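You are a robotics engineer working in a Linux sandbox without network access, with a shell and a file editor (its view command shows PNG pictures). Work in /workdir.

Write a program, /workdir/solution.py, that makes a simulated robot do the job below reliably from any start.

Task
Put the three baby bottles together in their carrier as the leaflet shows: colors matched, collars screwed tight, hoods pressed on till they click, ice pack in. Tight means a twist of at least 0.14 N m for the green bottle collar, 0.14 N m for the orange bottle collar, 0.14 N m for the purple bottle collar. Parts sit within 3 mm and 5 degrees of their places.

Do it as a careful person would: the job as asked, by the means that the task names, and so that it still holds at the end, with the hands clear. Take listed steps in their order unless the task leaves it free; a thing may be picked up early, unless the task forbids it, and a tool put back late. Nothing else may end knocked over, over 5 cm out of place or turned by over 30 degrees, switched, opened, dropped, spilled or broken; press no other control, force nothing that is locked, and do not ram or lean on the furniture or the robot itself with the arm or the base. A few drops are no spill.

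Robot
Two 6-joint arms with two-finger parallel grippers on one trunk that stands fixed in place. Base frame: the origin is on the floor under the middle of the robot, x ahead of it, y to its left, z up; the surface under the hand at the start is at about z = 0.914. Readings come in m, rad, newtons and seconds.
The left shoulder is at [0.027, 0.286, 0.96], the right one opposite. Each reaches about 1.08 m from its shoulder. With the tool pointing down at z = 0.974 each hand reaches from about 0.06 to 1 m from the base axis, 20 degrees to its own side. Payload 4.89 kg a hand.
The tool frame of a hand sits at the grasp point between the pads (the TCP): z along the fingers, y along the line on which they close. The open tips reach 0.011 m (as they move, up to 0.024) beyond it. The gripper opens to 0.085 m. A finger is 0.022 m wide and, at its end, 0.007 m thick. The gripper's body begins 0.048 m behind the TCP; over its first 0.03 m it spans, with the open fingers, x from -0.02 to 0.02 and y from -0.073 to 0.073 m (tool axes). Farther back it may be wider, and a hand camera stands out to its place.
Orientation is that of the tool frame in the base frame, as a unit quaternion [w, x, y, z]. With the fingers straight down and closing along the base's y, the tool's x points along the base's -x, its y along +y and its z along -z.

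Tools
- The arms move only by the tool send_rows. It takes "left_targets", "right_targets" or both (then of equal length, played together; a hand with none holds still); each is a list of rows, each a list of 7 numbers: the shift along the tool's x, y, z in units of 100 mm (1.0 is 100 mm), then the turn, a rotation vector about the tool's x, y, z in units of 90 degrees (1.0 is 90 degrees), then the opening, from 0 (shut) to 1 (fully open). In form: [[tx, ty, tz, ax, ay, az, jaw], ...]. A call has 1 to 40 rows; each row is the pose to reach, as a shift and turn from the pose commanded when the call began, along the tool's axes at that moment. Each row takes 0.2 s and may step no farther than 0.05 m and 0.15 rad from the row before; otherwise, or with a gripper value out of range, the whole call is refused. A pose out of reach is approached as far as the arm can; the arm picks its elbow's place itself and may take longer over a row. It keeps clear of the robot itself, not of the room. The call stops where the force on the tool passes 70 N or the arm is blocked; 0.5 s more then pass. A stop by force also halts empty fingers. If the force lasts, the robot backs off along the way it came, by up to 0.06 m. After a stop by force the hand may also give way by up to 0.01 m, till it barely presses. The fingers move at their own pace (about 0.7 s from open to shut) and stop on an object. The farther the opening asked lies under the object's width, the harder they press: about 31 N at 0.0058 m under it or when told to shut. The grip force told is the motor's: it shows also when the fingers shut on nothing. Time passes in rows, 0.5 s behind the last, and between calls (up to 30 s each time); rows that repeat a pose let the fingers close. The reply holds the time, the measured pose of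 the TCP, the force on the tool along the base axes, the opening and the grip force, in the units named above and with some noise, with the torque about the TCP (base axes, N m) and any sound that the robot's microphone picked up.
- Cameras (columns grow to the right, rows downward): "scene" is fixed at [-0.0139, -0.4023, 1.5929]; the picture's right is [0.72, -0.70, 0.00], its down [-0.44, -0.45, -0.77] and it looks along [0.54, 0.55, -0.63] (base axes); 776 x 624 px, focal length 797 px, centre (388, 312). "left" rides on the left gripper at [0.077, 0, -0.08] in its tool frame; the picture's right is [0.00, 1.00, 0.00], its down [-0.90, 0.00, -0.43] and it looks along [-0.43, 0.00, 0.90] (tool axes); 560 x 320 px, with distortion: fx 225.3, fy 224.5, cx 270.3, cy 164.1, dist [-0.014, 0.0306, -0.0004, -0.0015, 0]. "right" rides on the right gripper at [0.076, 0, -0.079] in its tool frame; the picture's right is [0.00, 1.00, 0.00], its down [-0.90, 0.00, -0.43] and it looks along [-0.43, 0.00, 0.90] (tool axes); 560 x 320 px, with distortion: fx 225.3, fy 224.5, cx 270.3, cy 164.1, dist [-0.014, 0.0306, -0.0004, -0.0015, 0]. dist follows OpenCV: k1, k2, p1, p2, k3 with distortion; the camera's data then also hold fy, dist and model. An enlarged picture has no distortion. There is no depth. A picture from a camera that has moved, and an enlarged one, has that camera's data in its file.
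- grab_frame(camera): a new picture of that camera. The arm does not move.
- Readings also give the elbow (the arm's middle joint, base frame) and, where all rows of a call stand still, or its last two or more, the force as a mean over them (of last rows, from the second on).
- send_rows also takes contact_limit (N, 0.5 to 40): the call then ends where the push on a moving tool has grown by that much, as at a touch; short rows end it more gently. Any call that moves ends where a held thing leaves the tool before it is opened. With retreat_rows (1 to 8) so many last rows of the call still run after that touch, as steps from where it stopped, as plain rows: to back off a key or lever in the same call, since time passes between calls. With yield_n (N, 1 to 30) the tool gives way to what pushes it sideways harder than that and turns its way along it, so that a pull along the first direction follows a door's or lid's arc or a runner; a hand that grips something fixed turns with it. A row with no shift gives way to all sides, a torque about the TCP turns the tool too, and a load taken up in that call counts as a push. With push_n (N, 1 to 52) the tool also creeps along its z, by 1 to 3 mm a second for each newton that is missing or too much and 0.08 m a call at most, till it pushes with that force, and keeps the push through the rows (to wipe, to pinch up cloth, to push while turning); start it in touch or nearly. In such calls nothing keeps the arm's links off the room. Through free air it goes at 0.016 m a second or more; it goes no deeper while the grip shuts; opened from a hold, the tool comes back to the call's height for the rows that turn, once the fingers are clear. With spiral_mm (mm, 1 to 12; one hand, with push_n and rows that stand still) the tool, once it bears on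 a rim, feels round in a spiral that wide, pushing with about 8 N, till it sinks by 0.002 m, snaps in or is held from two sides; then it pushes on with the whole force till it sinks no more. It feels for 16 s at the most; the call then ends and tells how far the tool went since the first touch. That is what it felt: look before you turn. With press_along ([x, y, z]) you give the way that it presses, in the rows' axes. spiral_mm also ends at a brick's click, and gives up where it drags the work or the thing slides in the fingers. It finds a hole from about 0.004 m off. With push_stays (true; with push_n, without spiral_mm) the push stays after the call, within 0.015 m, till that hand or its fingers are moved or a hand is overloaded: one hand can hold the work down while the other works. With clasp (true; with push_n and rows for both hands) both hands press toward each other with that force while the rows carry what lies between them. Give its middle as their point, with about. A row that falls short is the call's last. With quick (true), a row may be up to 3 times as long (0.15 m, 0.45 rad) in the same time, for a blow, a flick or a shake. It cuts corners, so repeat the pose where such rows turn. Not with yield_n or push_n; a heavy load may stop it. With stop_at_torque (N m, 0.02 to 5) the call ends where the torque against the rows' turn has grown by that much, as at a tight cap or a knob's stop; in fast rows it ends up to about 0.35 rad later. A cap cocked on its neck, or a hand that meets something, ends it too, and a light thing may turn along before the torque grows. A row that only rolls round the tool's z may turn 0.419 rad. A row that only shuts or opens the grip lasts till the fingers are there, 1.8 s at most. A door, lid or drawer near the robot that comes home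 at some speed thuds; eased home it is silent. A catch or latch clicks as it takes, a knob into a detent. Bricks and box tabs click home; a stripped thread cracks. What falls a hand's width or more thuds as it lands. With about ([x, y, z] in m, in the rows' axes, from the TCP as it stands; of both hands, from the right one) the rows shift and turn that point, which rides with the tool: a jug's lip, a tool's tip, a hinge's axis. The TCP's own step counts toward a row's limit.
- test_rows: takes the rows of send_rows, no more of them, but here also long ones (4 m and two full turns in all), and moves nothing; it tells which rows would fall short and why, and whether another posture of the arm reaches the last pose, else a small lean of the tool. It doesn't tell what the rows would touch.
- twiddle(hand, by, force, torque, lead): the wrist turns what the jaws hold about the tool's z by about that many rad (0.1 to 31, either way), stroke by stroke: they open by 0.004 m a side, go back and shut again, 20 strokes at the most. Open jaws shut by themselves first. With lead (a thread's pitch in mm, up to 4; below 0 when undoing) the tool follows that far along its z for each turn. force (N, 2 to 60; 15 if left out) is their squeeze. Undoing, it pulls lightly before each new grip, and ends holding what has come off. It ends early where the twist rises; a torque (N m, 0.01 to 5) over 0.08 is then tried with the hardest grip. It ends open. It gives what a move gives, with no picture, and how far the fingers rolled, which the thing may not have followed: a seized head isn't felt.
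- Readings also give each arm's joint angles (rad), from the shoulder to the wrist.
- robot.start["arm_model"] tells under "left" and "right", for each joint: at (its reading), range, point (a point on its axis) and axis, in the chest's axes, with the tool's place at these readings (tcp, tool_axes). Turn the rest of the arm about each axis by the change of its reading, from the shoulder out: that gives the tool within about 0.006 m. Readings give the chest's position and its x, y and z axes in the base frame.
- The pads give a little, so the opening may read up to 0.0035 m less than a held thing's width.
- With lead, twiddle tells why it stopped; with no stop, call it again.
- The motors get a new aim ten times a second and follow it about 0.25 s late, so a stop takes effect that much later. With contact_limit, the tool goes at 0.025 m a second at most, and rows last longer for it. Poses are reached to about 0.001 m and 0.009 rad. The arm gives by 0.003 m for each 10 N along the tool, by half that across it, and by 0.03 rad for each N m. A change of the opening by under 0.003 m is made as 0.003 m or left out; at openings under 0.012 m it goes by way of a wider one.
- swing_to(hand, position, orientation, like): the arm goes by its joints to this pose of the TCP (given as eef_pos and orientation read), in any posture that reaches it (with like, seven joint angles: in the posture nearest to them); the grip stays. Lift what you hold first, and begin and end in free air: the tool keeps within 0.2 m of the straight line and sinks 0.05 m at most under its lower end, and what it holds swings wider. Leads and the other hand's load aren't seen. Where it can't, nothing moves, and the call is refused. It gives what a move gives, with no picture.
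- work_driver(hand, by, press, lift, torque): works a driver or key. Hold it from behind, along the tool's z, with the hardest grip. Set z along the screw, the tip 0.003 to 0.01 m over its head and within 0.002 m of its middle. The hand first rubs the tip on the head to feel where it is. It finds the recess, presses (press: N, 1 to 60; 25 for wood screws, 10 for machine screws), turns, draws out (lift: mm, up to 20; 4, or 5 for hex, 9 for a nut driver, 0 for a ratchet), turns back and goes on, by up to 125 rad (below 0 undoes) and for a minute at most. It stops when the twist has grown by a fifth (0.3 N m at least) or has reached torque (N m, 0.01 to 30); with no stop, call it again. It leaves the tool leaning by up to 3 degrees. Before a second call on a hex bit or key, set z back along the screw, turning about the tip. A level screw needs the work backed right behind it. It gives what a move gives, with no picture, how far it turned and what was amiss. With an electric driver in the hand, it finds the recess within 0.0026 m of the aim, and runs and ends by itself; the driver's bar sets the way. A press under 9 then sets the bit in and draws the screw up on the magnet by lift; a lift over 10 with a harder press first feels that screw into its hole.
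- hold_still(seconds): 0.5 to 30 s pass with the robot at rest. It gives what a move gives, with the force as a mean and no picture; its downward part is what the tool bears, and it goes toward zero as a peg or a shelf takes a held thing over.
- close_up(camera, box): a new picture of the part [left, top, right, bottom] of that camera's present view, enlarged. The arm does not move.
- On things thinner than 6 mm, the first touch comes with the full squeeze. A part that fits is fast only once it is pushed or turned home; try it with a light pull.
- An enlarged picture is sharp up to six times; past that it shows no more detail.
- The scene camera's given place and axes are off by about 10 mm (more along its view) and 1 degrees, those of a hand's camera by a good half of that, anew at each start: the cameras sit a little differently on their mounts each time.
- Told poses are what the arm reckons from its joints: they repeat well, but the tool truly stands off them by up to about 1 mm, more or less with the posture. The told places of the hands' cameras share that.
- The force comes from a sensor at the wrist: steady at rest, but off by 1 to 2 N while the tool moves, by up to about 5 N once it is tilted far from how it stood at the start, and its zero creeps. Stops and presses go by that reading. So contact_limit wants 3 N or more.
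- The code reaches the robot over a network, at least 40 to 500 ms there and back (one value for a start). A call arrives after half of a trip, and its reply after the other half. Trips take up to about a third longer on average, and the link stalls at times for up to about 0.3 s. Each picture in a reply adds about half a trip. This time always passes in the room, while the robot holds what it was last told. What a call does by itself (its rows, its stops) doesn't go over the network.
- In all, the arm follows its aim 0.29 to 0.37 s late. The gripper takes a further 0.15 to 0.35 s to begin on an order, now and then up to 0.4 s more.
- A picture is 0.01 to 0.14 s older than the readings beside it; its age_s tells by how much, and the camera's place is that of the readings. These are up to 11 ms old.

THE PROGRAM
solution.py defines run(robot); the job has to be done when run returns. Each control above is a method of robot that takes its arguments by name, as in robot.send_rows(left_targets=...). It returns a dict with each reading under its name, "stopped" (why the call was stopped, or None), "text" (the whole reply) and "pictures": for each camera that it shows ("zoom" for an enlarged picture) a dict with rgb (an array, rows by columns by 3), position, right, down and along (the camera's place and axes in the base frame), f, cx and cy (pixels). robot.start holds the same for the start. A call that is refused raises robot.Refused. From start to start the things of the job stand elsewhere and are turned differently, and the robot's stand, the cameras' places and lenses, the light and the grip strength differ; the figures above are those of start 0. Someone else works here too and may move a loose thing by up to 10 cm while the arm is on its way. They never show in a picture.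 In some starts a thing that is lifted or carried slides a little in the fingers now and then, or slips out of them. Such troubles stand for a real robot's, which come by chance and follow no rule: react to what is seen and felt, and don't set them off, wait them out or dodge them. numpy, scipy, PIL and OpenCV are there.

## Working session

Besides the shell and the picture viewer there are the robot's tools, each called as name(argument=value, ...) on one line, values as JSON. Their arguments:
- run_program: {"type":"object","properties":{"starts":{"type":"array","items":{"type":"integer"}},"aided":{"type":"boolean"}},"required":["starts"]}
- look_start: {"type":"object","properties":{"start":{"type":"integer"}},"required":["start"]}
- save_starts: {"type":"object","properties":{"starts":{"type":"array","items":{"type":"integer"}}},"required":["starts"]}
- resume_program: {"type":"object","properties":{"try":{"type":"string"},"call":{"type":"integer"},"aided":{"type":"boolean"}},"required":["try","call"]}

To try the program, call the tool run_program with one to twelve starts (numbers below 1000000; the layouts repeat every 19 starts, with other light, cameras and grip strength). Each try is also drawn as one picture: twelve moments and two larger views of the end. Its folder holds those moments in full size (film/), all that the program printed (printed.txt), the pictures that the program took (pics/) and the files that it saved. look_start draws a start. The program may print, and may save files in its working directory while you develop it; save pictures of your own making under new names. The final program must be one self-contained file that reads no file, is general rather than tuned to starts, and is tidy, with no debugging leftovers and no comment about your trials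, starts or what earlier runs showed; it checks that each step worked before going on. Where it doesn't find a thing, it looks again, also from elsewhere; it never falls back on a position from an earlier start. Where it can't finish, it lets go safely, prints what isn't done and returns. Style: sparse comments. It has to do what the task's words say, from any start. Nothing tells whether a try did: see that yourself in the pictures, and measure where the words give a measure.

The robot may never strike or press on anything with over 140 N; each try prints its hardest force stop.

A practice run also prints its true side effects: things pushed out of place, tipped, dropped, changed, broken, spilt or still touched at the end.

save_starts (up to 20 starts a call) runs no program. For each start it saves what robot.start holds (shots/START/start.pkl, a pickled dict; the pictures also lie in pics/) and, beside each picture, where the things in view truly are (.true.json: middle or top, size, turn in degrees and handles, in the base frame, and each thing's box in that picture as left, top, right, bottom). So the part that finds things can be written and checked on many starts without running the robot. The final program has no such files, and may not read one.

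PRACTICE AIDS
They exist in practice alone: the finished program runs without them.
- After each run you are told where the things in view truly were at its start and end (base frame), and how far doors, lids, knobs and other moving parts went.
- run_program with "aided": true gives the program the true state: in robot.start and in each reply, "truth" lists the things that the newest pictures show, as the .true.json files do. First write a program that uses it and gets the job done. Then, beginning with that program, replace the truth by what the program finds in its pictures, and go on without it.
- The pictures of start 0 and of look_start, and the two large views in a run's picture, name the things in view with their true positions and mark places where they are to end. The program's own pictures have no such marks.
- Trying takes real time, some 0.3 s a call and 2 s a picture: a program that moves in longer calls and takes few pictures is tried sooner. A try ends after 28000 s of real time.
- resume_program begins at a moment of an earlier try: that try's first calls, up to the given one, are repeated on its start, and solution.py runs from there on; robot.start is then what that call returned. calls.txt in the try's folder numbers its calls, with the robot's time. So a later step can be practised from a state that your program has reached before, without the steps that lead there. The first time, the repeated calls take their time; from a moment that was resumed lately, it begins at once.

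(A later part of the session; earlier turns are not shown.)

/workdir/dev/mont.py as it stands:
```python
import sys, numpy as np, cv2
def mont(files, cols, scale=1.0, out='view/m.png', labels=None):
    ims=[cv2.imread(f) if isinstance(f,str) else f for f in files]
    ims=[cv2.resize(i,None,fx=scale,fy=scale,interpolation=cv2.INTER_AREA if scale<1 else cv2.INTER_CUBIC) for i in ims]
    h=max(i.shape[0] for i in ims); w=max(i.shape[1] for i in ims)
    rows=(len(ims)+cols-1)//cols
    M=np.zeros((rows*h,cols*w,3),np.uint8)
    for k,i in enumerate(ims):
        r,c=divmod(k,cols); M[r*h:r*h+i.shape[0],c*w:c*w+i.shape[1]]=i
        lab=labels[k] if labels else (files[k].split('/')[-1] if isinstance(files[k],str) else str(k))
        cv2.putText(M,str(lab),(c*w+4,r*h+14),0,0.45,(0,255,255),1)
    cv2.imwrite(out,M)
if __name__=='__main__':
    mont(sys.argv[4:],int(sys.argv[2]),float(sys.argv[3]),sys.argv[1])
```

```bash
cd /workdir; cat src/e_job.py
```

```text
CLEAR = 1.125  # an empty hand passes over everything at this height
SQUEEZE, RELEASE = 0.006, 0.018
TWIST = 0.19
SWING_SPOT = np.array([0.42, 0.3, 1.25])
ZONES = {"left": np.array([0.49, 0.38, 0]), "right": np.array([0.49, -0.06, 0])}
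# Place, yaw, pitch and roll of the views that are taken round a spot.
SURVEY = (((0, 0, 1.24), 0, 0, 0), ((0.02, 0.03, 1.2), 1.4, 0, 0), ((-0.04, -0.09, 1.18), 0.2, 0, -0.35),
          ((0.02, -0.02, 1.21), -1.4, 0, 0), ((-0.04, 0.06, 1.19), -0.2, -0.15, 0.35))


def yaw_of(rot):
    return np.arctan2(-rot[0, 1], rot[1, 1])


class Job:
    def __init__(self, robot):
        self.rig = Rig(robot)
        self.left, self.right = Arm(self.rig, "left"), Arm(self.rig, "right")
        self.world = World()
        self.undone = {}

    def use(self, arm):
        (self.right if arm is self.left else self.left).park()
        return arm

    def arm_for(self, point):
        return self.use(self.left if point[1] > 0.18 else self.right)

    def facing(self, yaw=0.0):
        """Pointing down, with the camera over the carrier's labels."""
        return down(yaw_of(self.world.carrier.body.rot) + np.pi / 2 + yaw)

    # Looking

    def look_round(self, arm, spot):
        views = []
        spot = at_height(np.clip(spot, [0.42, -0.3, 0], [0.6, 0.5, 0]), 0)
        for place, *angles in SURVEY:
            arm.travel(spot + place, down(*angles), place[2])
            views.append(arm.look())
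        return views

    def survey(self):
        pictures = self.rig.robot.start["pictures"]
        first = {arm: arm.view(pictures[arm.side]) for arm in (self.right, self.left)}
        views = []
        for arm, view in first.items():
            own = [view] + self.look_round(self.use(arm), ZONES[arm.side])
            arm.camera = calibrate(own, ZONES[arm.side] + [0.03, -0.04 * (arm is self.left), 0])
            views += [view.adjust(*arm.camera) for view in own]
        world = self.world
        for part in [world.carrier] + world.parts[::-1]:
            world.identify(part, views)
        world.note_rack()
        world.note_leaflet(views)
        if world.carrier.lost:
            self.seek(world.carrier)

    def seek(self, part, arm=None):
        """Look round where a part was last, then all over the worktop."""
        part.lost = True
        spots = [np.array([0.5, y, 0]) for y in (0.18, 0.42, -0.06, -0.26)]
        if part.body is not None:
            spots = [part.body.middle] + sorted(spots, key=lambda spot: norm(spot - part.body.pos))
        for spot in spots:
            if arm is None or arm.sign * spot[1] > -0.2:
                if self.world.identify(part, self.look_round(arm or self.arm_for(spot), spot), tipped=True):
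                    return
        raise Trouble(f"the {part} was not found")

    def follow(self, part, views):
        """Measure a loose part anew; how far it is from where it was thought to be, or None if it is gone."""
        body = part.showing(part.body)
        seen = fit(body, views, part.freedom(body), body.middle)
        if seen.score > 0.65 * part.spec.trust and worktop_share(seen, views) < 0.3:
            part.body = part.tidied(seen)
            return norm(seen.middle - body.middle) + 0.03 * norm(turn_between(body.rot, seen.rot))
        glare = part.colour == "pale" and worktop_share(body, views) < 0.2
        return 0.0 if glare else None

    def follow_carrier(self, arm, view):
        """Measure the carrier anew; False if it was not where it had been."""
        carrier, before = self.world.carrier, self.world.carrier.body
        seen = fit(before, [view], sliding(0.01, 0.1), covers=self.world.covers())
        if seen.score < carrier.spec.trust:
            self.seek(carrier, arm)
            return False
        carrier.body = seen
        return norm(seen.pos - before.pos) < 0.008

    def target(self, part, view):
        """Where a part belongs; what goes on a bottle follows that bottle."""
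        seat = self.world.seat(part)
        if part.kind not in ("bottle", "ice pack"):
            bottle = fit(self.world.seat(self.world.part("bottle", part.well)), [view], sliding(0.001), reaches=(3, 2, 2))
            seat.pos = at_height(bottle.pos, seat.pos[2])
        return seat

    def measure_hold(self, arm, view):
        """Find out how the part sits in the fingers."""
        self.check_hold(arm)
        body, (across, closing, _) = arm.load, arm.rot.T
        covers, view.covers = view.covers, []
        steady = np.pad([0.002 * unit(np.cross(closing, body.rot[:, 2])), 0.002 * closing], ((0, 0), (0, 3)))
        free = np.r_[np.pad([0.01 * across, 0.002 * closing, 0.01 * arm.rot[:, 2]], ((0, 0), (0, 3))), [np.r_[0, 0, 0, 0.2 * closing]]]
        best = fit(body, [view], steady, reaches=(4, 3, 2))
        best.score += 0.08
        for drop, swing in product((0, 0.007, 0.014, 0.021), (0, -0.2, 0.2)):
            slid = fit(body.moved(np.r_[-drop * UP, swing * closing], arm.pos), [view], free, arm.pos, reaches=(8, 5, 3, 2))
            moved = norm(slid.pos - body.pos) > 0.0035 or norm(turn_between(body.rot, slid.rot)) > 0.06
            if moved and slid.score > max(best.score, 0.3):
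                best = slid
        arm.held = best.within(arm.pos, arm.rot)
        view.covers = best.hulls() if covers else []

    # Handling

    def check_hold(self, arm):
        if arm.read("grasp_force") < 3 or arm.gap < arm.opening + 0.0015:
            raise Trouble(f"the {arm.part} is not in the hand")

    def choose(self, arm, options, gaps, but, crowded=False):
        """The cheapest of some (cost, pos, rot, ...) that the arm reaches with room for the hand."""
        crowding, points = self.world.crowding(but), np.concatenate([hand_points(gap) for gap in gaps])
        best, least = None, 20
        for cost, pos, rot, *rest in sorted(options, key=lambda option: option[0]):
            if cost >= least:
                break
            cost += 0 if crowded else crowding(pos + points @ rot.T)
            if cost < least and arm.reaches(pos, rot) and arm.reaches(pos + 0.012 * UP, rot):
                best, least = (pos, rot, *rest), cost
        return best

    def plan_grip(self, arm, part):
        options = []
        own = np.concatenate(part.body.hulls())
        for cost, pos, rot, width in part.grips():
            local = (own - pos) @ rot
            if not np.any((local[:, 2] < -0.046) & (np.abs(local[:, 0]) < 0.03)):
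                options.append((cost + 0.4 * abs(yaw_of(rot)), pos, rot, width))
        if not options:
            return None
        opening = max(part.spec.opening, min(options[0][3] + 0.015, 0.085))
        grip = self.choose(arm, options, (opening, options[0][3]), part)
        return grip and (*grip, opening)

    def take(self, part):
        """Grip a part, looking at it from above and again between the fingers."""
        for _ in range(6):
            if part.lost:
                self.seek(part)
            arms = (self.left, self.right) if part.body.pos[1] > 0.18 else (self.right, self.left)
            arm, grip = next(((arm, grip) for arm in arms if (grip := self.plan_grip(arm, part))), (None, None))
            if arm is None:
                raise Trouble(f"there is no room to grip the {part}")
            pos, rot, width, arm.opening = grip
            self.use(arm)
            planned = part.body.middle
            arm.travel(pos + 0.07 * UP, rot, CLEAR)
            above = arm.look()
            shift = self.follow(part, [above])
            part.lost = shift is None
            if part.lost or shift > 0.012:
                continue
            pos = pos + at_height(part.body.middle - planned, 0)
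            arm.settle(pos + 0.04 * UP, arm.lean(pos + 0.04 * UP, rot))
            touched = arm.feel(pos, rot) and arm.pos[2] > pos[2] + 0.002
            shift = self.follow(part, [arm.look()])
            if touched or shift is None or shift > 0.004:
                part.lost = touched or shift is None
                continue
            arm.grip(width - SQUEEZE)
            if arm.read("grasp_force") > 3 and abs(arm.gap - width) < 0.0035:
                arm.part, arm.held = part, part.body.within(arm.pos, arm.rot)
                part.lost = True
                return arm
            arm.grip(grip[3])
            part.lost = True
        raise Trouble(f"the {part} could not be gripped")

    def carry_height(self, arm):
        tallest = max([1.03] + [hull[:, 2].max() for hull in self.world.covers()])
        return max(CLEAR, tallest + 0.03 + arm.pos[2] - np.concatenate(arm.load.hulls())[:, 2].min())

    def pose_for(self, arm, body):
        """The tool pose that puts the held part at the pose of a body."""
        rot = body.rot @ arm.held.rot.T
        return body.pos - rot @ arm.held.pos, rot

    def lower(self, arm, pos, rot):
        """Lower the held part till it bears; how far above pos that was."""
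        if not arm.reaches(arm.pos, rot):
            arm.feel(pos + 0.012 * UP, arm.lean(pos + 0.012 * UP, rot))
        arm.feel(pos - 0.008 * UP, rot)
        self.check_hold(arm)
        return arm.pos[2] - pos[2]

    def release(self, arm):
        if arm.held is not None:
            arm.part.body = arm.load
        arm.part = arm.held = None
        arm.grip(arm.opening + RELEASE)

    def set_down(self, arm):
        """Put the held part on the worktop, as nearly upright as the grip allows."""
        part = arm.part
        spots = self.world.free_spots(arm.load.middle, part)[:8]
        options = []
        for cost, top in part.stances(arm.held.rot[1]):
            stance = Rotation.align_vectors([UP], [top])[0].as_matrix()
            for rest, (rank, spot) in product(resting(part.shape, [heading @ stance for heading in headings(12)]), enumerate(spots)):
                body = Body(part.shape, rest.pos + at_height(spot - rest.middle, 0), rest.rot)
                pos, rot = self.pose_for(arm, body)
                outward = rot[:, 2] @ unit(at_height(pos - arm.chain.points[0], 0))
                if rot[2, 2] < -0.2:
                    options.append((cost + 0.1 * rank + 0.15 * abs(yaw_of(rot)) - outward, pos, rot, body))
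        choice = self.choose(arm, options, (arm.opening + RELEASE, arm.gap), part)
        if choice is None:
            raise Trouble(f"there is no room to put the {part} down")
        pos, rot, body = choice
        arm.travel(pos + 0.07 * UP, rot, self.carry_height(arm) + 0.04)
        self.measure_hold(arm, arm.look())
        pos, rot = self.pose_for(arm, body)
        arm.move(pos + 0.025 * UP, rot, step=0.02)
        self.lower(arm, pos, rot)
        self.release(arm)
        arm.move(arm.pos + 0.07 * UP, rot, step=0.015, rest=1)

    def plan_seat(self, arm, seat):
        part = arm.part
        options = []
        for heading in headings(2 if part.kind == "ice pack" else 24):
            for flip in (np.eye(3), turn([np.pi, 0, 0]))[:1 + (part.kind == "ice pack")]:
                body = Body(seat.shape, seat.pos, seat.rot @ heading @ flip)
                body.pos = body.pos + seat.middle - body.middle
                pos, rot = self.pose_for(arm, body)
                if rot[2, 2] < -0.2:
                    options.append((0.5 * abs(wrap(yaw_of(rot) - yaw_of(self.facing()))), pos, rot, body))
        choice = self.choose(arm, options, (arm.opening + RELEASE, arm.gap), part, crowded=part.kind == "ice pack")
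        if choice is None:
            raise Trouble(f"the hand cannot bring the {part} to its place")
        return choice[2].within(seat.pos, seat.rot)

    def insert(self, arm):
        """Bring the held part over its place, line it up by eye and lower it in."""
        part, spec = arm.part, arm.part.spec
        seat = self.world.seat(part)
        way = self.plan_seat(arm, seat)
        lifts = [self.carry_height(arm) - self.pose_for(arm, way.carried(seat.pos, seat.rot))[0][2], spec.entry + 0.01 - spec.seat]
        for _ in range(4):
            for lift in lifts:
                pos, rot = self.pose_for(arm, way.carried(seat.pos, seat.rot))
                far = norm((pos - arm.pos)[:2]) > 0.02
                arm.travel(pos + lift * UP, rot, self.carry_height(arm) if far else 0)
                view = arm.look()
                self.measure_hold(arm, view)
                steady = self.follow_carrier(arm, view)
                seat = self.target(part, view) if steady else self.world.seat(part)
            if not steady:
                continue
            pos, rot = self.pose_for(arm, way.carried(seat.pos, seat.rot))
            over = pos + (spec.entry + 0.004 - spec.seat) * UP
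            arm.settle(over, arm.lean(over, rot))
            short = self.lower(arm, pos, rot)
            if short > 0.004 and rot[2, 2] < -0.95:
                arm.rows(np.zeros((3, 6)), push_n=8, spiral_mm=4)
                short = self.lower(arm, at_height(arm.pos, pos[2]), arm.rot)
            if abs(short) < 0.004:
                self.release(arm)
                return
            arm.rise(over[2] + 0.006)
        raise Trouble(f"the {part} did not go into its place")

    def confirm(self, arm, part):
        """Draw back and see that the part has stayed in its place."""
        facing = arm.rot if part.kind == "ice pack" else self.facing()
        height = 1.14 if arm.rot[2, 2] > -0.95 else 1.115
        arm.travel(at_height(arm.pos if part.kind == "ice pack" else self.world.seat(part).pos, height), facing, height)
        view = arm.look()
        self.follow_carrier(arm, view)
        seat = self.target(part, view)
        seen = fit(part.showing(seat), [view], sliding(0.003), reaches=(5, 3, 2))
        if part.kind == "nipple":
            part.placed = sample(view.map("teal"), view.project(seat.at(np.outer([0.001, 0.011], UP)))).max() < 0.5
        else:
            part.placed = seen.score > 0.7 * part.spec.trust and norm(seen.pos - seat.pos) < 0.003
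        if not part.placed:
            raise Trouble(f"the {part} did not stay in its place")

    def install(self, part):
        """Bring a part to its place, starting over if it gets away."""
        for _ in range(7):
            try:
                arm = self.take(part)
                upright = part.body.tilt < 0.35 or (part.kind == "ice pack" and part.body.tilt > 2.8)
                arm.rise(self.carry_height(arm))
                arm.rows(np.zeros((1, 6)))
                self.measure_hold(arm, arm.look())
                if upright or part.kind == "vent":
                    self.insert(arm)
                    self.confirm(arm, part)
                    return
                self.set_down(arm)
            except Trouble as trouble:
                print(f"{part}: {trouble}")
                self.let_go()
        raise Trouble("it could not be put in its place")

    def let_go(self):
        """Put down whatever is still held, and note where a fallen part was last."""
        for arm in (self.left, self.right):
            if arm.held is not None:
                try:
                    self.rig.call("hold_still", seconds=1.5)
                    self.check_hold(arm)
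                    self.set_down(arm)
                except Trouble:
                    self.release(arm)

    # Collars and hoods

    def run_down(self, collar):
        """Spin a collar down its thread till it bears."""
        arm = self.use(self.right)
        grip = at_height(self.over_bottle(arm, collar, self.facing()), 1.046)
        arm.move(grip, self.facing(), step=0.02)
        for stroke in range(4):
            arm.roll(-2.5 - arm.joints[5])
            arm.settle(grip, down(yaw_of(arm.rot)))
            idle = arm.read("wrist_torque")[2]
            arm.grip(collar.spec.width - SQUEEZE)
            gripped = abs(arm.gap - collar.spec.width) < 0.003
            if gripped:
                arm.roll(5, rate=0.35, push_n=9)
            bears = stroke > 1 and arm.read("wrist_torque")[2] - idle > 0.055
            arm.grip(0.058)
            arm.go(grip)
            if bears or not gripped:
                break
        arm.roll(-arm.joints[5])
        arm.rise(1.11)
        if not gripped:
            raise Trouble("it is not on its bottle")

    def over_bottle(self, arm, part, facing):
        """Hover over a part's bottle and return where its axis is."""
        arm.opening = 0.06
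        for _ in range(3):
            arm.travel(at_height(self.world.seat(part).pos, 1.11), facing, 1.11)
            view = arm.look()
            if self.follow_carrier(arm, view):
                return self.target(part, view).pos
        raise Trouble("the carrier keeps moving")

    def hold_bottle(self, well):
        """Take a bottle in the left hand, from the front, so that it cannot spin."""
        arm, bottle = self.left, self.world.part("bottle", well)
        options = []
        for skew in (0, 0.1, -0.1):
            rot = level(yaw_of(self.facing(skew)), 0.1)
            low = at_height(self.world.seat(bottle).pos, 0.98) - 0.008 * rot[:, 2]
            lower = arm.chain.solve(low, rot, [0.4, 0, 2.2, 0.6, -2, 0])
            upper = None if lower is None else arm.chain.solve(low + 0.16 * UP, rot, lower)
            if upper is not None:
                options.append((min(abs(np.sin(lower[4])), abs(np.sin(upper[4])), 0.6) - 0.3 * abs(skew), low, rot, upper))
        if not options:
            raise Trouble("its bottle cannot be held")
        _, low, rot, joints = max(options, key=lambda option: option[0])
        arm.opening = 0.064
        if arm.joints[4] > 0:
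            self.use(arm).travel(SWING_SPOT, down(), SWING_SPOT[2])
            arm.swing(low + 0.21 * UP, rot, joints)
        if not arm.go(low + 0.16 * UP, rot) or arm.feel(low, rot, limit=8):
            raise Trouble("the hand did not get round its bottle")
        arm.grip(0)
        if abs(arm.gap - bottle.spec.width) > 0.004:
            raise Trouble("its bottle was not caught")

    def leave_bottle(self):
        if self.left.pos[2] < 1.13:
            self.left.grip(0.064)
            self.left.go(at_height(self.left.pos, 1.14), step=0.02)

    def stand_down(self):
        arm = self.left
        if arm.joints[4] < 0:
            self.leave_bottle()
            arm.go(at_height(arm.pos, 1.19))
            arm.swing(SWING_SPOT, down(), arm.chain.home)

    def tighten(self, collar):
        arm = self.right
        facing = self.facing(1.3)
        try:
            self.hold_bottle(collar.well)
            grip = at_height(self.over_bottle(arm, collar, facing), 1.043)
            arm.move(grip + 0.025 * UP, facing, step=0.02)
            arm.feel(grip, facing)
            self.twist(arm)
        finally:
            if arm.pos[2] < 1.1:
                arm.grip(0.06)
            arm.travel(np.array([0.45, -0.14, 1.15]), down(0.6), 1.15)
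            self.leave_bottle()

    def twist(self, arm):
        """Turn the collar in small steps till the wrist feels the twist that is wanted."""
        for _ in range(3):
            idle = np.mean([arm.rows(np.zeros((2, 6)))["right_wrist_torque"][2] for _ in range(2)])
            arm.grip(0)
            twists = [0.0]
            for _ in range(24):
                arm.roll(0.04 if twists[-1] < 0.13 else 0.02)
                twists.append(arm.read("wrist_torque")[2] - idle)
                if np.mean(twists[-2:]) > TWIST or twists[-1] > TWIST + 0.03:
                    return
                if len(twists) > 8 and max(twists) < 0.06:
                    break
            arm.grip(0.06)
            arm.roll(-0.03 * len(twists))
            if max(twists) < 0.06:
                self.rig.call("twiddle", hand=arm.side, by=13, force=15, torque=0.08, lead=3)
        raise Trouble("it did not come tight")

    def press(self, hood):
        """Push a hood down with the shut fingers till it clicks."""
        arm = self.use(self.right)
        facing = self.facing()
        top = at_height(self.world.seat(hood).pos, 1.099)
        arm.travel(top + 0.02 * UP, facing, top[2] + 0.02)
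        arm.grip(0)
        arm.feel(top, arm.lean(top + 0.01 * UP, facing), limit=4)
        clicked = any(re.search("snap|click", arm.rows(np.zeros((8, 6)), push_n=force)["text"]) for force in (20, 35, 50))
        arm.rise(CLEAR)
        if not clicked:
            raise Trouble("it did not click")

    # The whole job

    def attempt(self, part, *steps):
        """Do some steps on a part, unless its bottle has already been given up."""
        if any(other.well == part.well for other in self.undone):
            self.undone.setdefault(part, "an earlier step failed")
            return
        try:
            for step in steps:
                step(part)
        except Trouble as trouble:
            self.undone[part] = trouble

    def assemble(self):
        self.survey()
        parts = {kind: [part for part in self.world.parts if part.kind == kind] for kind in KINDS}
        for part in parts["bottle"] + parts["vent"] + parts["nipple"]:
            self.attempt(part, self.install)
        for part in parts["collar"]:
            self.attempt(part, self.install, self.run_down)
        for part in parts["collar"]:
            self.attempt(part, self.tighten)
        self.stand_down()
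        for part in parts["hood"]:
            self.attempt(part, self.install, self.press)
        self.attempt(parts["ice pack"][0], self.install)

    def finish(self):
        self.let_go()
        self.stand_down()
        self.left.park()
        self.right.park()


def run(robot):
    job = Job(robot)
    for stage in (job.assemble, job.finish):
        try:
            stage()
        except Trouble as trouble:
            print(f"Stopped: {trouble}")
    for part in job.world.parts:
        if part in job.undone or not part.placed:
            print(f"Not done: {part} ({job.undone.get(part, 'not reached')})")
```

```bash
cd /workdir; cat src/b1_view.py src/b2_fit.py src/b3_search.py
```

```text
# Hue angle, its tolerance and the range of saturation over which a colour takes hold.
HUES = {
    "green": (-140, 28, 0.12, 0.40),
    "orange": (-42, 26, 0.38, 0.62),
    "purple": (59, 36, 0.12, 0.40),
    "teal": (176, 24, 0.12, 0.36),
    "blue": (126, 42, 0.10, 0.28),
}
WORKTOP_CHROMA = np.array([0.14, -0.19])
WORK_AREA = np.array([[0.28, -0.42], [0.86, 0.63]])


def ramp(values, low, high):
    return np.clip((values - low) / (high - low), 0, 1)


def sample(image, pixels):
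    """Interpolated values of an image at an array of (column, row) pairs."""
    flat = pixels.reshape(-1, 2).astype(np.float32)
    padded = np.resize(flat, (len(flat) // 1024 + 1, 1024, 2))
    values = cv2.remap(image, padded, None, cv2.INTER_LINEAR)
    return values.reshape(-1, *image.shape[2:])[:len(flat)].reshape(pixels.shape[:-1] + image.shape[2:])


def grid(low, high, step, z):
    x, y = np.meshgrid(np.arange(low[0], high[0], step), np.arange(low[1], high[1], step))
    return np.stack([x, y, np.full_like(x, z)], -1)


def fingertip(gap):
    """How far the fingers reach beyond the TCP."""
    return np.sqrt(0.0575 ** 2 - (gap / 2 - 0.0057) ** 2) - 0.033


def finger_hulls(gap):
    """Convex pieces of the fingers and their links, in the tool frame."""
    tip, half = fingertip(gap), gap / 2
    pad = [(half, tip), (half + 0.0075, tip), (half, tip - 0.038), (half + 0.015, tip - 0.038)]
    outer = pad[2:] + [(half + 0.032, tip - 0.048), (0.068, -0.064), (0.068, -0.08), (0.03, -0.08)]
    inner = [(half + 0.002, tip - 0.044), (half + 0.014, tip - 0.044), (0.02, -0.075), (0.005, -0.07)]
    return [np.array([(x, side * y, z) for y, z in hull for x in (width, -width)])
            for hull, width in ((pad, 0.0115), (outer, 0.014), (inner, 0.02)) for side in (1, -1)]


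class View:
    """An undistorted picture of a hand camera with its colour maps."""

    def __init__(self, picture, tool_pos, tool_rot, gap):
        self.focal = np.array([picture["f"], picture.get("fy", picture["f"])])
        self.centre = np.array([picture["cx"], picture["cy"]]) - 0.5
        lens = np.array([[self.focal[0], 0, self.centre[0]], [0, self.focal[1], self.centre[1]], [0, 0, 1]])
        self.size = np.array(picture["rgb"].shape[1::-1])
        maps = cv2.initUndistortRectifyMap(lens, np.array(picture.get("dist", [0.0] * 5)), None, lens,
                                           tuple(int(n) for n in self.size), cv2.CV_32FC1)
        self.rgb = cv2.remap(picture["rgb"], *maps, cv2.INTER_CUBIC, borderMode=cv2.BORDER_REPLICATE)
        self.covered = np.all([(m > 1) & (m < n - 2) for m, n in zip(maps, self.size)], 0)
        self.told_origin = np.array(picture["position"], float)
        left, _, right = np.linalg.svd(np.array([picture["right"], picture["down"], picture["along"]], float))
        self.told_axes = left @ right
        self.fingers = [tool_pos + hull @ tool_rot.T for hull in finger_hulls(gap)]
        self.covers = []
        self.adjust(np.zeros(6), np.zeros(3))

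    def adjust(self, mount, balance):
        self.origin = self.told_origin + mount[:3] @ self.told_axes
        self.axes = turn(mount[3:]) @ self.told_axes
        self.balance = balance
        self.maps = {}
        return self

    def local(self, points):
        return (points - self.origin) @ self.axes.T

    def project(self, points):
        local = self.local(points)
        return local[..., :2] / np.maximum(local[..., 2:], 0.005) * self.focal + self.centre

    def ray(self, pixels):
        flat = (pixels - self.centre) / self.focal
        return np.concatenate([flat, np.ones_like(flat[..., :1])], -1) @ self.axes

    def hit(self, pixels, z):
        ray = self.ray(pixels)
        return self.origin + ray * (z - self.origin[2]) / np.minimum(ray[..., 2:], -1e-3)

    def map(self, name):
        """How much each pixel is of a colour, or "open": not hidden by the fingers."""
        if name not in self.maps:
            self.maps[name] = self.make_map(name).astype(np.float32)
        return self.maps[name]

    def make_map(self, name):
        if name == "open":
            mask = np.pad(self.covered[2:-2, 2:-2], 2).astype(np.uint8)
            for hull in self.fingers:
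                cv2.fillConvexPoly(mask, cv2.convexHull(self.project(hull).astype(np.int32)), 0)
            return cv2.erode(mask, np.ones((3, 3)))
        if name == "smooth":
            return cv2.GaussianBlur(self.rgb.astype(np.float32), (0, 0), 0.7)
        if name == "log":
            return np.log(self.map("smooth") + 8) - self.balance
        red, green, blue = cv2.split(self.map("log"))
        warm, cold = red - green + WORKTOP_CHROMA[0], blue - green + WORKTOP_CHROMA[1]
        strength = np.hypot(warm, cold)
        if name == "pale":
            return ramp(warm - cold, 0.27, 0.1) * ramp(strength, 0.3, 0.15) * ramp(green, -1.5, -1.2)
        if name == "worktop":
            return (warm - cold > 0.2) * (warm > 0.04) * (warm < 0.32) * (cold < -0.05) * (green > -1.0)
        hue, width, low, high = HUES[name]
        off = np.abs(wrap(np.degrees(np.arctan2(cold, warm)) - hue, 360))
        return ramp(strength, low, high) * ramp(off, width, 0.6 * width)

    def sees(self, points):
        return (self.local(points)[..., 2] > 0.02) & (sample(self.map("open"), self.project(points)) > 0.99)


def texture_matches(views, middle, z, reach):
    """Pairs of pixels that show the same speck of the worktop in two views."""
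    plane = grid(middle[:2] - 0.25, middle[:2] + 0.25, 0.001, z)
    half, size = 16, len(plane)
    images, usable = [], []
    for view in views:
        flat = sample(view.map("smooth").mean(2), view.project(plane))
        images.append(cv2.GaussianBlur(flat, (0, 0), 1.0) - cv2.GaussianBlur(flat, (0, 0), 5))
        usable.append(cv2.erode(view.sees(plane).astype(np.uint8), np.ones((2 * half + 5,) * 2)) > 0)
    span = half + reach
    matches = []
    for i, j in combinations(range(len(views)), 2):
        for row, col in product(range(span, size - span, 26), repeat=2):
            if not (usable[i][row, col] and usable[j][row, col]):
                continue
            patch = images[i][row - half:row + half + 1, col - half:col + half + 1]
            area = images[j][row - span:row + span + 1, col - span:col + span + 1]
            score = cv2.matchTemplate(area, patch, cv2.TM_CCOEFF_NORMED)
            _, best, _, (a, b) = cv2.minMaxLoc(score)
            if best > 0.7 and 0 < min(a, b) and max(a, b) < 2 * reach:
                shift = [a - reach + peak_offset(*score[b, a - 1:a + 2]), b - reach + peak_offset(*score[b - 1:b + 2, a]), 0]
                point = plane[row, col]
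                matches.append((i, j, *views[i].project(point), *views[j].project(point + 0.001 * np.array(shift))))
    return np.array(matches).reshape(-1, 6)


def peak_offset(before, peak, after):
    return (after - before) / np.maximum(2 * (2 * peak - before - after), 1e-9)


def calibrate(views, middle):
    """The camera's true seat on its mount and its colour cast, from views of the worktop."""
    def gaps(unknowns, matches):
        ends = np.zeros((2, len(matches), 3))
        for (number, view), end in product(enumerate(views), (0, 1)):
            rows = matches[:, end] == number
            view.adjust(unknowns[:6], np.zeros(3))
            ends[end, rows] = view.hit(matches[rows, 2 + 2 * end:4 + 2 * end], TABLE + unknowns[6])
        return np.r_[(ends[0] - ends[1])[:, :2].ravel(), 0.5 * unknowns[6]]

    unknowns = np.zeros(7)
    bounds = np.array([0.025] * 3 + [0.06] * 3 + [0.005])
    for reach, scale in ((22, 0.001), (5, 0.0004)):
        matches = texture_matches(views, middle, TABLE + unknowns[6], reach)
        if len(matches) < 40:
            raise Trouble("too little of the worktop was seen to calibrate the camera")
        unknowns = least_squares(gaps, unknowns, args=(matches,), loss="cauchy", f_scale=scale,
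                                 x_scale=0.01, bounds=(-bounds, bounds)).x
        gaps(unknowns, matches)
    plane = grid((0.33, -0.3), (0.7, 0.55), 0.01, TABLE)
    shades = np.concatenate([sample(view.map("log"), view.project(plane[view.sees(plane)])) for view in views])
    return unknowns[:6], np.median(shades - shades[:, 1:2], 0) + np.median(shades[:, 1])


def lathe(colour, *profile):
    """A convex round piece from (radius, height) pairs in mm."""
    angles = np.linspace(0, 2 * np.pi, 28, endpoint=False)
    return colour, np.array([(r * np.cos(a), r * np.sin(a), z) for r, z in profile for a in angles]) / 1000


def block(colour, x, y, z):
    return colour, np.array(list(product(x, y, z))) / 1000


def shape_of(kind, colour):
    if kind == "bottle":
        return [lathe("pale", (26, 0), (26, 64.2)), lathe(colour, (26.1, 64.2), (26.1, 80.3)),
                lathe("pale", (26, 80.3), (26, 83), (18, 97)), lathe("pale", (18, 97), (18, 110.5))]
    if kind == "vent":
        return [lathe(colour, (3.5, 0), (3.5, 86)), lathe(colour, (17.5, 86), (17.5, 88.3)), lathe(colour, (7.6, 88.3), (7, 99.3))]
    if kind == "nipple":
        return [lathe(colour, (17.5, 0), (17.5, 3)), lathe(colour, (12.8, 3), (12.8, 15), (9.5, 22.6), (5.3, 28.5)),
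                lathe(colour, (5.3, 28.5), (5.3, 38), (3.3, 40.6))]
    if kind == "collar":
        return [lathe(colour, (22.5, 0), (22.5, 15.5)), lathe(colour, (19.7, 15.5), (19.7, 20.5))]
    if kind == "hood":
        return [lathe(colour, (22.4, 0), (22, 24.4), (15.1, 41.7), (11.8, 46.3))]
    if kind == "ice pack":
        return [block(colour, (-54, 54), (-9.6, 9.6), (0, 75))]
    labels = [block(name, (x - 20, x + 20), (-56.2, -47), [36.5]) for name, x in zip(COLOURS, (-78, 0, 78))]
    return labels + [block("pale", (-122, 122), (-60, 18), (0, 36.4)), block("pale", (-60.5, 60.5), (18, 62), (0, 36.3))]


class Polygon:
    """The outline of a convex piece in a view."""

    def __init__(self, view, points):
        pixels = view.project(points)
        order = cv2.convexHull(pixels.astype(np.float32), returnPoints=False)[:, 0]
        order = np.r_[order, order[0]]
        self.points, self.pixels = points[order], pixels[order]
        sides = np.diff(self.pixels, axis=0)
        self.along = np.r_[0, np.cumsum(norm(sides))]
        self.normals = unit(sides[:, ::-1] * [1, -1])
        self.offsets = np.sum(self.normals * self.pixels[:-1], 1)

    def distance(self, pixels):
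        return (pixels @ self.normals.T - self.offsets).max(-1)

    def samples(self):
        count = int(np.clip(self.along[-1] / 3, 8, 120))
        along = (np.arange(count) + 0.5) / count * self.along[-1]
        points = np.stack([np.interp(along, self.along, column) for column in self.points.T], 1)
        return points, self.normals[np.searchsorted(self.along, along) - 1]


@dataclass
class Body:
    """A shape of convex coloured pieces at a pose."""
    shape: list
    pos: np.ndarray
    rot: np.ndarray
    score: float = 0.0

    def at(self, point):
        return self.pos + point @ self.rot.T

    @property
    def middle(self):
        return self.at(UP * max(points[:, 2].max() for _, points in self.shape) / 2)

    @property
    def tilt(self):
        return np.arccos(np.clip(self.rot[2, 2], -1, 1))

    def carried(self, pos, rot):
        """This body, given in a frame, with that frame at a pose."""
        return Body(self.shape, pos + rot @ self.pos, rot @ self.rot)

    def within(self, pos, rot):
        return Body(self.shape, (self.pos - pos) @ rot, rot.T @ self.rot)

    def hulls(self):
        return [self.at(points) for _, points in self.shape]

    def moved(self, twist, pivot):
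        spin = turn(twist[3:])
        return Body(self.shape, pivot + spin @ (self.pos - pivot) + twist[:3], spin @ self.rot)

    def polygons(self, view):
        """Colours and outlines of the pieces from back to front."""
        eye = (view.origin - self.pos) @ self.rot[:, 2]
        pieces = sorted(self.shape, key=lambda piece: -abs(piece[1][:, 2].mean() - eye))
        return [(colour, Polygon(view, self.at(points))) for colour, points in pieces]

    def edges(self, view, covers=()):
        """For each colour, points on its visible border and their outward normals."""
        local = view.local(np.concatenate(self.hulls()))
        if local[:, 2].min() < 0.02:
            return {}
        polygons = self.polygons(view)
        colours = np.array([""] + [colour for colour, _ in polygons])
        found = [polygon.samples() for _, polygon in polygons]
        owner = np.repeat(np.arange(len(found)), [len(points) for points, _ in found])
        points, normals = (np.concatenate(column) for column in zip(*found))
        pixels = view.project(points)
        keep = view.sees(points)
        beyond = np.zeros(len(points), int)
        for number, (_, polygon) in enumerate(polygons):
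            keep &= (owner >= number) | (polygon.distance(pixels) > 0.7)
            beyond[(owner != number) & (polygon.distance(pixels + 1.5 * normals) < 0)] = number + 1
        for cover in [*covers, *view.covers]:
            keep &= Polygon(view, cover).distance(pixels) > 2
        inner, outer = colours[owner + 1], colours[beyond]
        flip = (inner == "pale") & (outer != "")
        keep &= inner != outer
        normals[flip] *= -1
        named = np.where(flip, outer, inner)
        return {colour: (points[keep & (named == colour)], normals[keep & (named == colour)]) for colour in np.unique(named[keep])}


def find_edges(view, colour, pixels, normals, reach):
    """Along each normal: how far away the colour's border lies, and how distinct it is."""
    steps = np.arange(-reach - 3, reach + 3.1, 0.5)
    lines = pixels[:, None] + normals[:, None] * steps[:, None]
    member = cv2.blur(sample(view.map(colour), lines), (3, 1))
    shade = sample(view.map("smooth"), lines)
    contrast = np.maximum(member[:, 2:-10] - member[:, 10:-2], 0) * sample(view.map("open"), lines[:, 6:-6])
    slope = norm(shade[:, 7:-5] - shade[:, 5:-7])
    best = np.argmax((contrast * np.sqrt(slope) * (1 - 0.4 * (steps[6:-6] / reach) ** 2))[:, 1:-1], 1) + 1
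    rows = np.arange(len(pixels))
    fine = np.clip(peak_offset(*(slope[rows, best + i] for i in (-1, 0, 1))), -1, 1)
    return steps[6 + best] + 0.5 * fine, contrast[rows, best]


def fit(body, views, freedom, pivot=None, reaches=(10, 6, 4, 2.5, 2), covers=()):
    """Move a body, along the twists given as rows of freedom, till its borders lie on those seen."""
    pivot = body.pos if pivot is None else pivot
    total = np.zeros(len(freedom))
    moved = body
    for reach in reaches:
        parts = []
        for view in views:
            for colour, (points, normals) in moved.edges(view, covers).items():
                offsets, contrast = find_edges(view, colour, view.project(points), normals, reach)
                local, scaled = view.local(points), normals * view.focal
                pull = np.c_[scaled, -np.sum(scaled * local[:, :2], 1) / local[:, 2]] / local[:, 2:] @ view.axes
                slopes = np.c_[pull, np.cross(points - pivot, pull)] @ freedom.T
                parts.append((slopes, offsets, contrast ** 2 * (0.4 if colour == "pale" else 1)))
        if not parts:
            break
        slopes, offsets, trust = (np.concatenate(column) for column in zip(*parts))
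        step = np.zeros(len(freedom))
        for _ in range(4):
            weighted = slopes.T * trust / (1 + ((offsets - slopes @ step) / (0.3 * reach)) ** 2)
            step = np.linalg.solve(weighted @ slopes + np.eye(len(step)), weighted @ offsets - total)
        total += step
        moved = body.moved(total @ freedom, pivot)
    moved.score = rate(moved, views, covers)
    return moved


def rate(body, views, covers=(), slack=1.5):
    """The share of a body's visible borders that the views confirm; each colour counts alike."""
    shares = {}
    for view in views:
        for colour, (points, normals) in body.edges(view, covers).items():
            offsets, contrast = find_edges(view, colour, view.project(points), normals, 2 * slack)
            shares.setdefault(colour, []).append(ramp(contrast, 0.15, 0.5) * np.exp(-(offsets / slack) ** 2))
    shares = [share for share in map(np.concatenate, shares.values()) if len(share) >= 8]
    return float(np.mean([share.sum() / (len(share) + 5) for share in shares])) if shares else 0.0


def sliding(shift, spin=0.0):
    """The freedom of a thing on the worktop."""
    return np.diag([shift, shift, 0, 0, 0, spin])[[0, 1, 5]]


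def blobs(view, colour):
    """Middle and diagonal, in pixels, of each patch of a colour."""
    mask = (view.map(colour) * view.map("open") > 0.5).astype(np.uint8)
    stats = cv2.connectedComponentsWithStats(mask)[2][1:]
    return [(np.array([x + (w - 1) / 2, y + (h - 1) / 2]), np.hypot(w, h)) for x, y, w, h, area in stats if area >= 12]


def guesses(rests, colour, views):
    """Bodies, in each way of resting, that would explain a patch of colour in some view."""
    for view in views:
        for (middle, size), rest in product(blobs(view, colour), rests):
            core = np.mean([rest.at(points.mean(0)) for name, points in rest.shape if name == colour], 0)
            aim = view.hit(middle, core[2])
            if np.any(aim[:2] < WORK_AREA[0]) or np.any(aim[:2] > WORK_AREA[1]):
                continue
            body = Body(rest.shape, rest.pos + aim - core, rest.rot)
            border = body.edges(view).get(colour)
            if border is None:
                continue
            pixels = view.project(border[0])
            if 0.6 < size / max(norm(np.ptp(pixels, axis=0)), 1) < 1.35:
                body.pos = body.pos + aim - view.hit((pixels.min(0) + pixels.max(0)) / 2, core[2])
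                body.score = rate(body, [view], slack=3)
                yield body


def worktop_share(body, views):
    """How much bare worktop shows where a body's coloured pieces would hide it."""
    shares = []
    for view in views:
        for colour, (points, normals) in body.edges(view).items():
            if colour != "pale" or len({name for name, _ in body.shape}) == 1:
                shares.append(sample(view.map("worktop"), view.project(points) - 1.5 * normals))
    return np.concatenate(shares).mean() if shares else 1.0


def search(rests, colour, views, freedom, tries):
    """The bodies that fit the views, best first."""
    tried, found = [], []
    for guess in sorted(guesses(rests, colour, views), key=lambda body: -body.score):
        if guess.score < 0.2 or len(tried) == tries:
            break
        if any(norm(guess.pos - other.pos) < 0.008 and np.allclose(guess.rot, other.rot) for other in tried):
            continue
        tried.append(guess)
        witnesses = [view for view in views if np.mean(view.sees(np.concatenate(guess.hulls()))) > 0.5]
        if len(witnesses) >= 2:
            body = fit(guess, witnesses, freedom(guess), guess.middle, reaches=(7, 4, 2.5))
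            body.score -= worktop_share(body, witnesses)
            found.append(body)
    return sorted(found, key=lambda body: -body.score)


def resting(shape, rotations, floor=TABLE):
    """A shape standing on a floor in each of the rotations."""
    bodies = [Body(shape, np.zeros(3), rot) for rot in rotations]
    for body in bodies:
        body.pos = (floor - np.concatenate(body.hulls())[:, 2].min()) * UP
    return bodies


def headings(count, span=2 * np.pi):
    return [turn(UP * span * i / count) for i in range(count)]
```

```bash
cd /workdir; cat dev/wrap.py; echo -----; cat dev/fake.py; echo -----; cat dev/data.py; ls runs | tail -20
```

```text
import pickle, time, traceback, inspect
np.set_printoptions(precision=1, suppress=True, linewidth=200)
LOG, OUT, CALLS = [], [], [0]
def say(rig, *a): OUT.append(f"{rig.now['t']:6.1f} #{CALLS[0]} " + ' '.join(str(x) for x in a))
def where(): return '<'.join([f.function for f in inspect.stack(0)[2:9] if f.function not in ('w', 'look', 'run', 'attempt', 'assemble', '<genexpr>', '_run')][:3])
_call = Rig.call
def call(self, name, **k):
    CALLS[0] += 1
    r = _call(self, name, **k)
    if 'left_eef_pos' in r:
        ex = [l for l in r['text'].split('\n') if l and not l.startswith(('left_', 'right_', 'chest', 't:', 'left j', 'right j', 'stopped', 'hardest', 'stops so'))]
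        if ex or (r['stopped'] and 'changed by as much' not in r['stopped']): say(self, '   !', name, where(), r['stopped'], ex)
    else:
        JOB.truth = r.get('truth', [])
        arm = getattr(JOB, k['camera'])
        LOG.append(dict(tag=where(), n=CALLS[0], cam=k['camera'], pic=r['pictures'][k['camera']], now={a: b for a, b in self.now.items() if a not in ('pictures', 'truth')}, truth=JOB.truth, cal=arm.camera,
                        held=arm.held and (str(arm.part), arm.held.pos, arm.held.rot)))
    return r
Rig.call = call
def err(part, body):
    key = {'bottle': part.well + ' travel', 'vent': 'vent', 'nipple': 'nipple', 'ice pack': 'ice', 'carrier': 'carrier'}.get(part.kind, part.well + ' bottle ' + part.kind)
    c = [t for t in JOB.truth if key in t['name']]
    if not c: return ''
    t = min(c, key=lambda t: norm(body.middle - t['centre']))
    return f"err {(body.middle - t['centre']) * 1e3} true tilt {t['tilt']}"
def after(cls, name, text):
    f = getattr(cls, name)
    def w(self, *a, **k):
        try: r = f(self, *a, **k)
        except Trouble as e:
            say(JOB.rig, '   TROUBLE in', name, e); raise
        t = text(self, r, *a, **k)
        if t: say(JOB.rig, name, t)
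        return r
    setattr(cls, name, w)
def pose(b): return f"{b.middle * 1e3} tilt {np.degrees(b.tilt):.0f} score {b.score:.2f}"
after(World, 'identify', lambda s, r, p, v, tipped=False: (tipped or not r) and f"{p} {r} {r and pose(p.body)} {r and err(p, p.body)}")
after(Job, 'survey', lambda s, r: ' '.join(f"{p.kind[0]}{p.body.score:.2f}" for p in [s.world.carrier] + s.world.parts if not p.lost))
after(Job, 'follow', lambda s, r, p, v: f"{p} shift {r if r is None else round(r * 1e3, 1)} {p.body.score:.2f} {err(p, p.body)}")
after(Job, 'take', lambda s, a, p: f"{p} {a.side} gap {a.gap} {a.read('grasp_force')} yaw {yaw_of(a.rot):.2f} lean {np.degrees(np.arccos(-a.rot[2, 2])):.0f}")
after(Job, 'measure_hold', lambda s, r, a, v: f"{a.held.middle * 1e3} pitch {np.degrees(np.arctan2(a.held.rot[0, 2], -a.held.rot[2, 2])):.1f} {a.hold_score:.2f} {err(a.part, a.load)}")
after(Job, 'follow_carrier', lambda s, r, a, v: (not r or s.world.carrier.body.score < .5) and f"{r} {s.world.carrier.body.score:.2f} {err(s.world.carrier, s.world.carrier.body)}")
after(Job, 'lower', lambda s, r, a, p, R: f"short {r * 1e3:.1f} yaw {wrap(yaw_of(a.rot) - yaw_of(s.facing())):.2f} F {a.read('ft_force')}")
after(Job, 'confirm', lambda s, r, a, p: f"{p} {err(p, s.world.seat(p))}")
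after(Job, 'set_down', lambda s, r, a: f"{a.pos * 1e3} lean {np.degrees(np.arccos(-a.rot[2, 2])):.0f}")
after(Job, 'run_down', lambda s, r, p: f"{p}")
after(Job, 'hold_bottle', lambda s, r, w: f"{w} F {s.left.read('ft_force')}")
after(Job, 'press', lambda s, r, p: f"{p}")
after(Job, 'tighten', lambda s, r, p: f"{p} {TQ}" + str(TQ.clear() or ''))
TQ = []
_roll = Arm.roll
def roll(self, angle, *a, **k):
    r = _roll(self, angle, *a, **k)
    if abs(angle) < .1: TQ.append(float(self.read('wrist_torque')[2]))
    elif 'push_n' in k: say(self.rig, 'stroke', self.pos[2], self.read('wrist_torque')[2])
    return r
Arm.roll = roll
_within = Body.within
def within(self, pos, rot):
    for a in (JOB.left, JOB.right): a.hold_score = self.score
    return _within(self, pos, rot)
Body.within = within
_init = Job.__init__
def init(self, robot):
    global JOB
    JOB = self; self.truth = []; _init(self, robot)
    for c in ('left', 'right', 'scene'):
        if c in robot.start['pictures']: LOG.append(dict(tag='start', n=0, cam=c, pic=robot.start['pictures'][c], now={k: v for k, v in robot.start.items() if k not in ('pictures', 'truth')}, truth=robot.start.get('truth', [])))
Job.__init__ = init
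_run = run
def run(robot):
    t = time.time(); c = time.process_time()
    try: _run(robot)
    except Exception: print(traceback.format_exc()); OUT.append(traceback.format_exc())
    pickle.dump(LOG, open('log.pkl', 'wb')); open('trace.txt', 'w').write('\n'.join(OUT) + '\n')
    print('real', round(time.time() - t), 'cpu', round(time.process_time() - c), 'sim', JOB.rig.now['t'], 'calls', CALLS[0])
-----
"""A kinematic stand-in for the robot, to catch plain coding errors: planner only."""
from data import *
import pickle
def job(r):
    L=load(r); C=cal(r,L); ls=[l for l in L if l['tag'] in('survey','start') and l['cam']!='scene'][:12]; vs=[view(l,C) for l in ls]
    class R: start=pickle.load(open(f'/workdir/shots/{r.split("start")[1]}/start.pkl','rb'))
    J=S.Job(R); W=J.world
    for p in [W.carrier]+W.parts[::-1]: W.identify(p,vs)
    W.note_rack(); W.note_leaflet(vs); return J
def pose(J,arm,pos,rot,gap):
    J.rig.now=dict(J.rig.now); J.rig.now.update({arm.side+'_eef_pos':pos,arm.side+'_orientation':np.roll(S.Rotation.from_matrix(rot).as_quat(),1),arm.side+'_finger_gap':gap})
if __name__=='__main__':
  for r in RUNS[:int(sys.argv[1])]:
    J=job(r); W=J.world; out=[]; t0=time.time()
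    for p in W.parts:
        arm=J.left if p.body.pos[1]>.18 else J.right; g=J.plan_grip(arm,p)
        if g is None: out.append(f'{p}:NONE'); continue
        pos,rot,w,o=g; pose(J,arm,pos,rot,w); arm.opening=w-.006; arm.part=p; arm.held=p.body.within(pos,rot); p.lost=True; seat=W.seat(p)
        way=J.plan_seat(arm,seat); p2,r2=J.pose_for(arm,way.carried(seat.pos,seat.rot)); p.placed=True
        out.append(f"{p.kind[0]}{arm.side[0]}{np.degrees(S.yaw_of(rot)):.0f}{'*' if rot[2,2]>-.999 else ''}/{np.degrees(S.wrap(S.yaw_of(r2)-S.yaw_of(J.facing()))):.0f}"); arm.held=None
    print(r,round(time.time()-t0),*out)
-----
import pickle,glob,numpy as np,sys,re
sys.path.insert(0,'/workdir/dev'); sys.path.insert(0,'/workdir')
from mont import mont
np.set_printoptions(precision=2,suppress=True,linewidth=200)
RUNS=['013_start3']+[f'014_start{s}' for s in (0,1,2,4,5,6,7,9,12,14,15,18)]
def load(r): return pickle.load(open(f'/workdir/runs/{r}/log.pkl','rb'))
def bgr(l): return l['pic']['rgb'][...,::-1].copy()
import types,os,time
S=types.ModuleType('S'); sys.modules['S']=S
exec(compile(''.join(open(f).read() for f in sorted(glob.glob('/workdir/src/[a-e]*.py'))),'src','exec'),S.__dict__)
def tool(l):
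    h=l['cam']; n=l['now']; return np.array(n[h+'_eef_pos']),S.Rotation.from_quat(np.roll(n[h+'_orientation'],-1)).as_matrix(),n[h+'_finger_gap']
def view(l,cal=None):
    v=S.View(l['pic'],*tool(l))
    return v.adjust(*cal[l['cam']]) if cal else v
def cal(r,L=None):
    f=f'/workdir/dev/cache/{r}.cal'
    if not os.path.exists(f):
        os.makedirs('/workdir/dev/cache',exist_ok=True); L=L or load(r); c={}
        for h,m in (('left',(.52,.3,0)),('right',(.5,-.06,0))):
            c[h]=S.calibrate([view(l) for l in L if l['tag'] in('survey','start') and l['cam']==h][:6],np.array(m))
        pickle.dump(c,open(f,'wb'))
    return pickle.load(open(f,'rb'))
PAL=dict(green=(0,255,0),orange=(0,128,255),purple=(255,0,200),teal=(255,255,0),blue=(255,0,0),pale=(200,200,200))
def classes(v):
    im=sum(v.map(k)[...,None]*np.array(c) for k,c in PAL.items())+v.map('worktop')[...,None]*np.array([20,40,60])
    return np.clip(im*(.4+.6*v.map('open')[...,None])+(1-v.map('open')[...,None])*np.array([0,0,70]),0,255).astype(np.uint8)
KINDS={'travel bottle':'bottle','vent':'vent','nipple':'nipple','collar':'collar','hood':'hood','ice':'ice pack','carrier':'carrier'}
def kindcol(t):
    k=[v for n,v in KINDS.items() if n in t['name']][0]
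    return k,{'vent':'teal','nipple':'pale','ice pack':'blue','carrier':'pale'}.get(k,t['name'].split()[0])
def body(t):
    k,c=kindcol(t); return S.Body(S.shape_of(k,c),np.array([*t['centre'][:2],t['foot_top_z'][0]]),S.turn(S.UP*np.radians(t['yaw'])))
def draw(v,bodies,z=3,pad=25,covers=(),crop=True):
    im=cv2.resize(v.rgb[...,::-1],None,fx=z,fy=z,interpolation=cv2.INTER_CUBIC); P=[]
    for b,col in zip(bodies,[(0,255,255),(255,0,0),(0,0,255)]*9):
        for c,(p,n) in b.edges(v,covers).items():
            for q in v.project(p): cv2.circle(im,tuple(((q+.5)*z-.5).round().astype(int).tolist()),1,col,-1); P.append(q)
    if not P or not crop: return im
    lo=np.maximum((np.min(P,0)-pad)*z,0).astype(int); hi=((np.max(P,0)+pad)*z).astype(int)
    return im[lo[1]:hi[1],lo[0]:hi[0]]
import cv2
008_start8
009_start8
010_start8
011_start8
012_start8
013_start12
013_start3
014_start0
014_start1
014_start12
014_start14
014_start15
014_start18
014_start2
014_start4
014_start5
014_start6
014_start7
014_start9
015_start0
```

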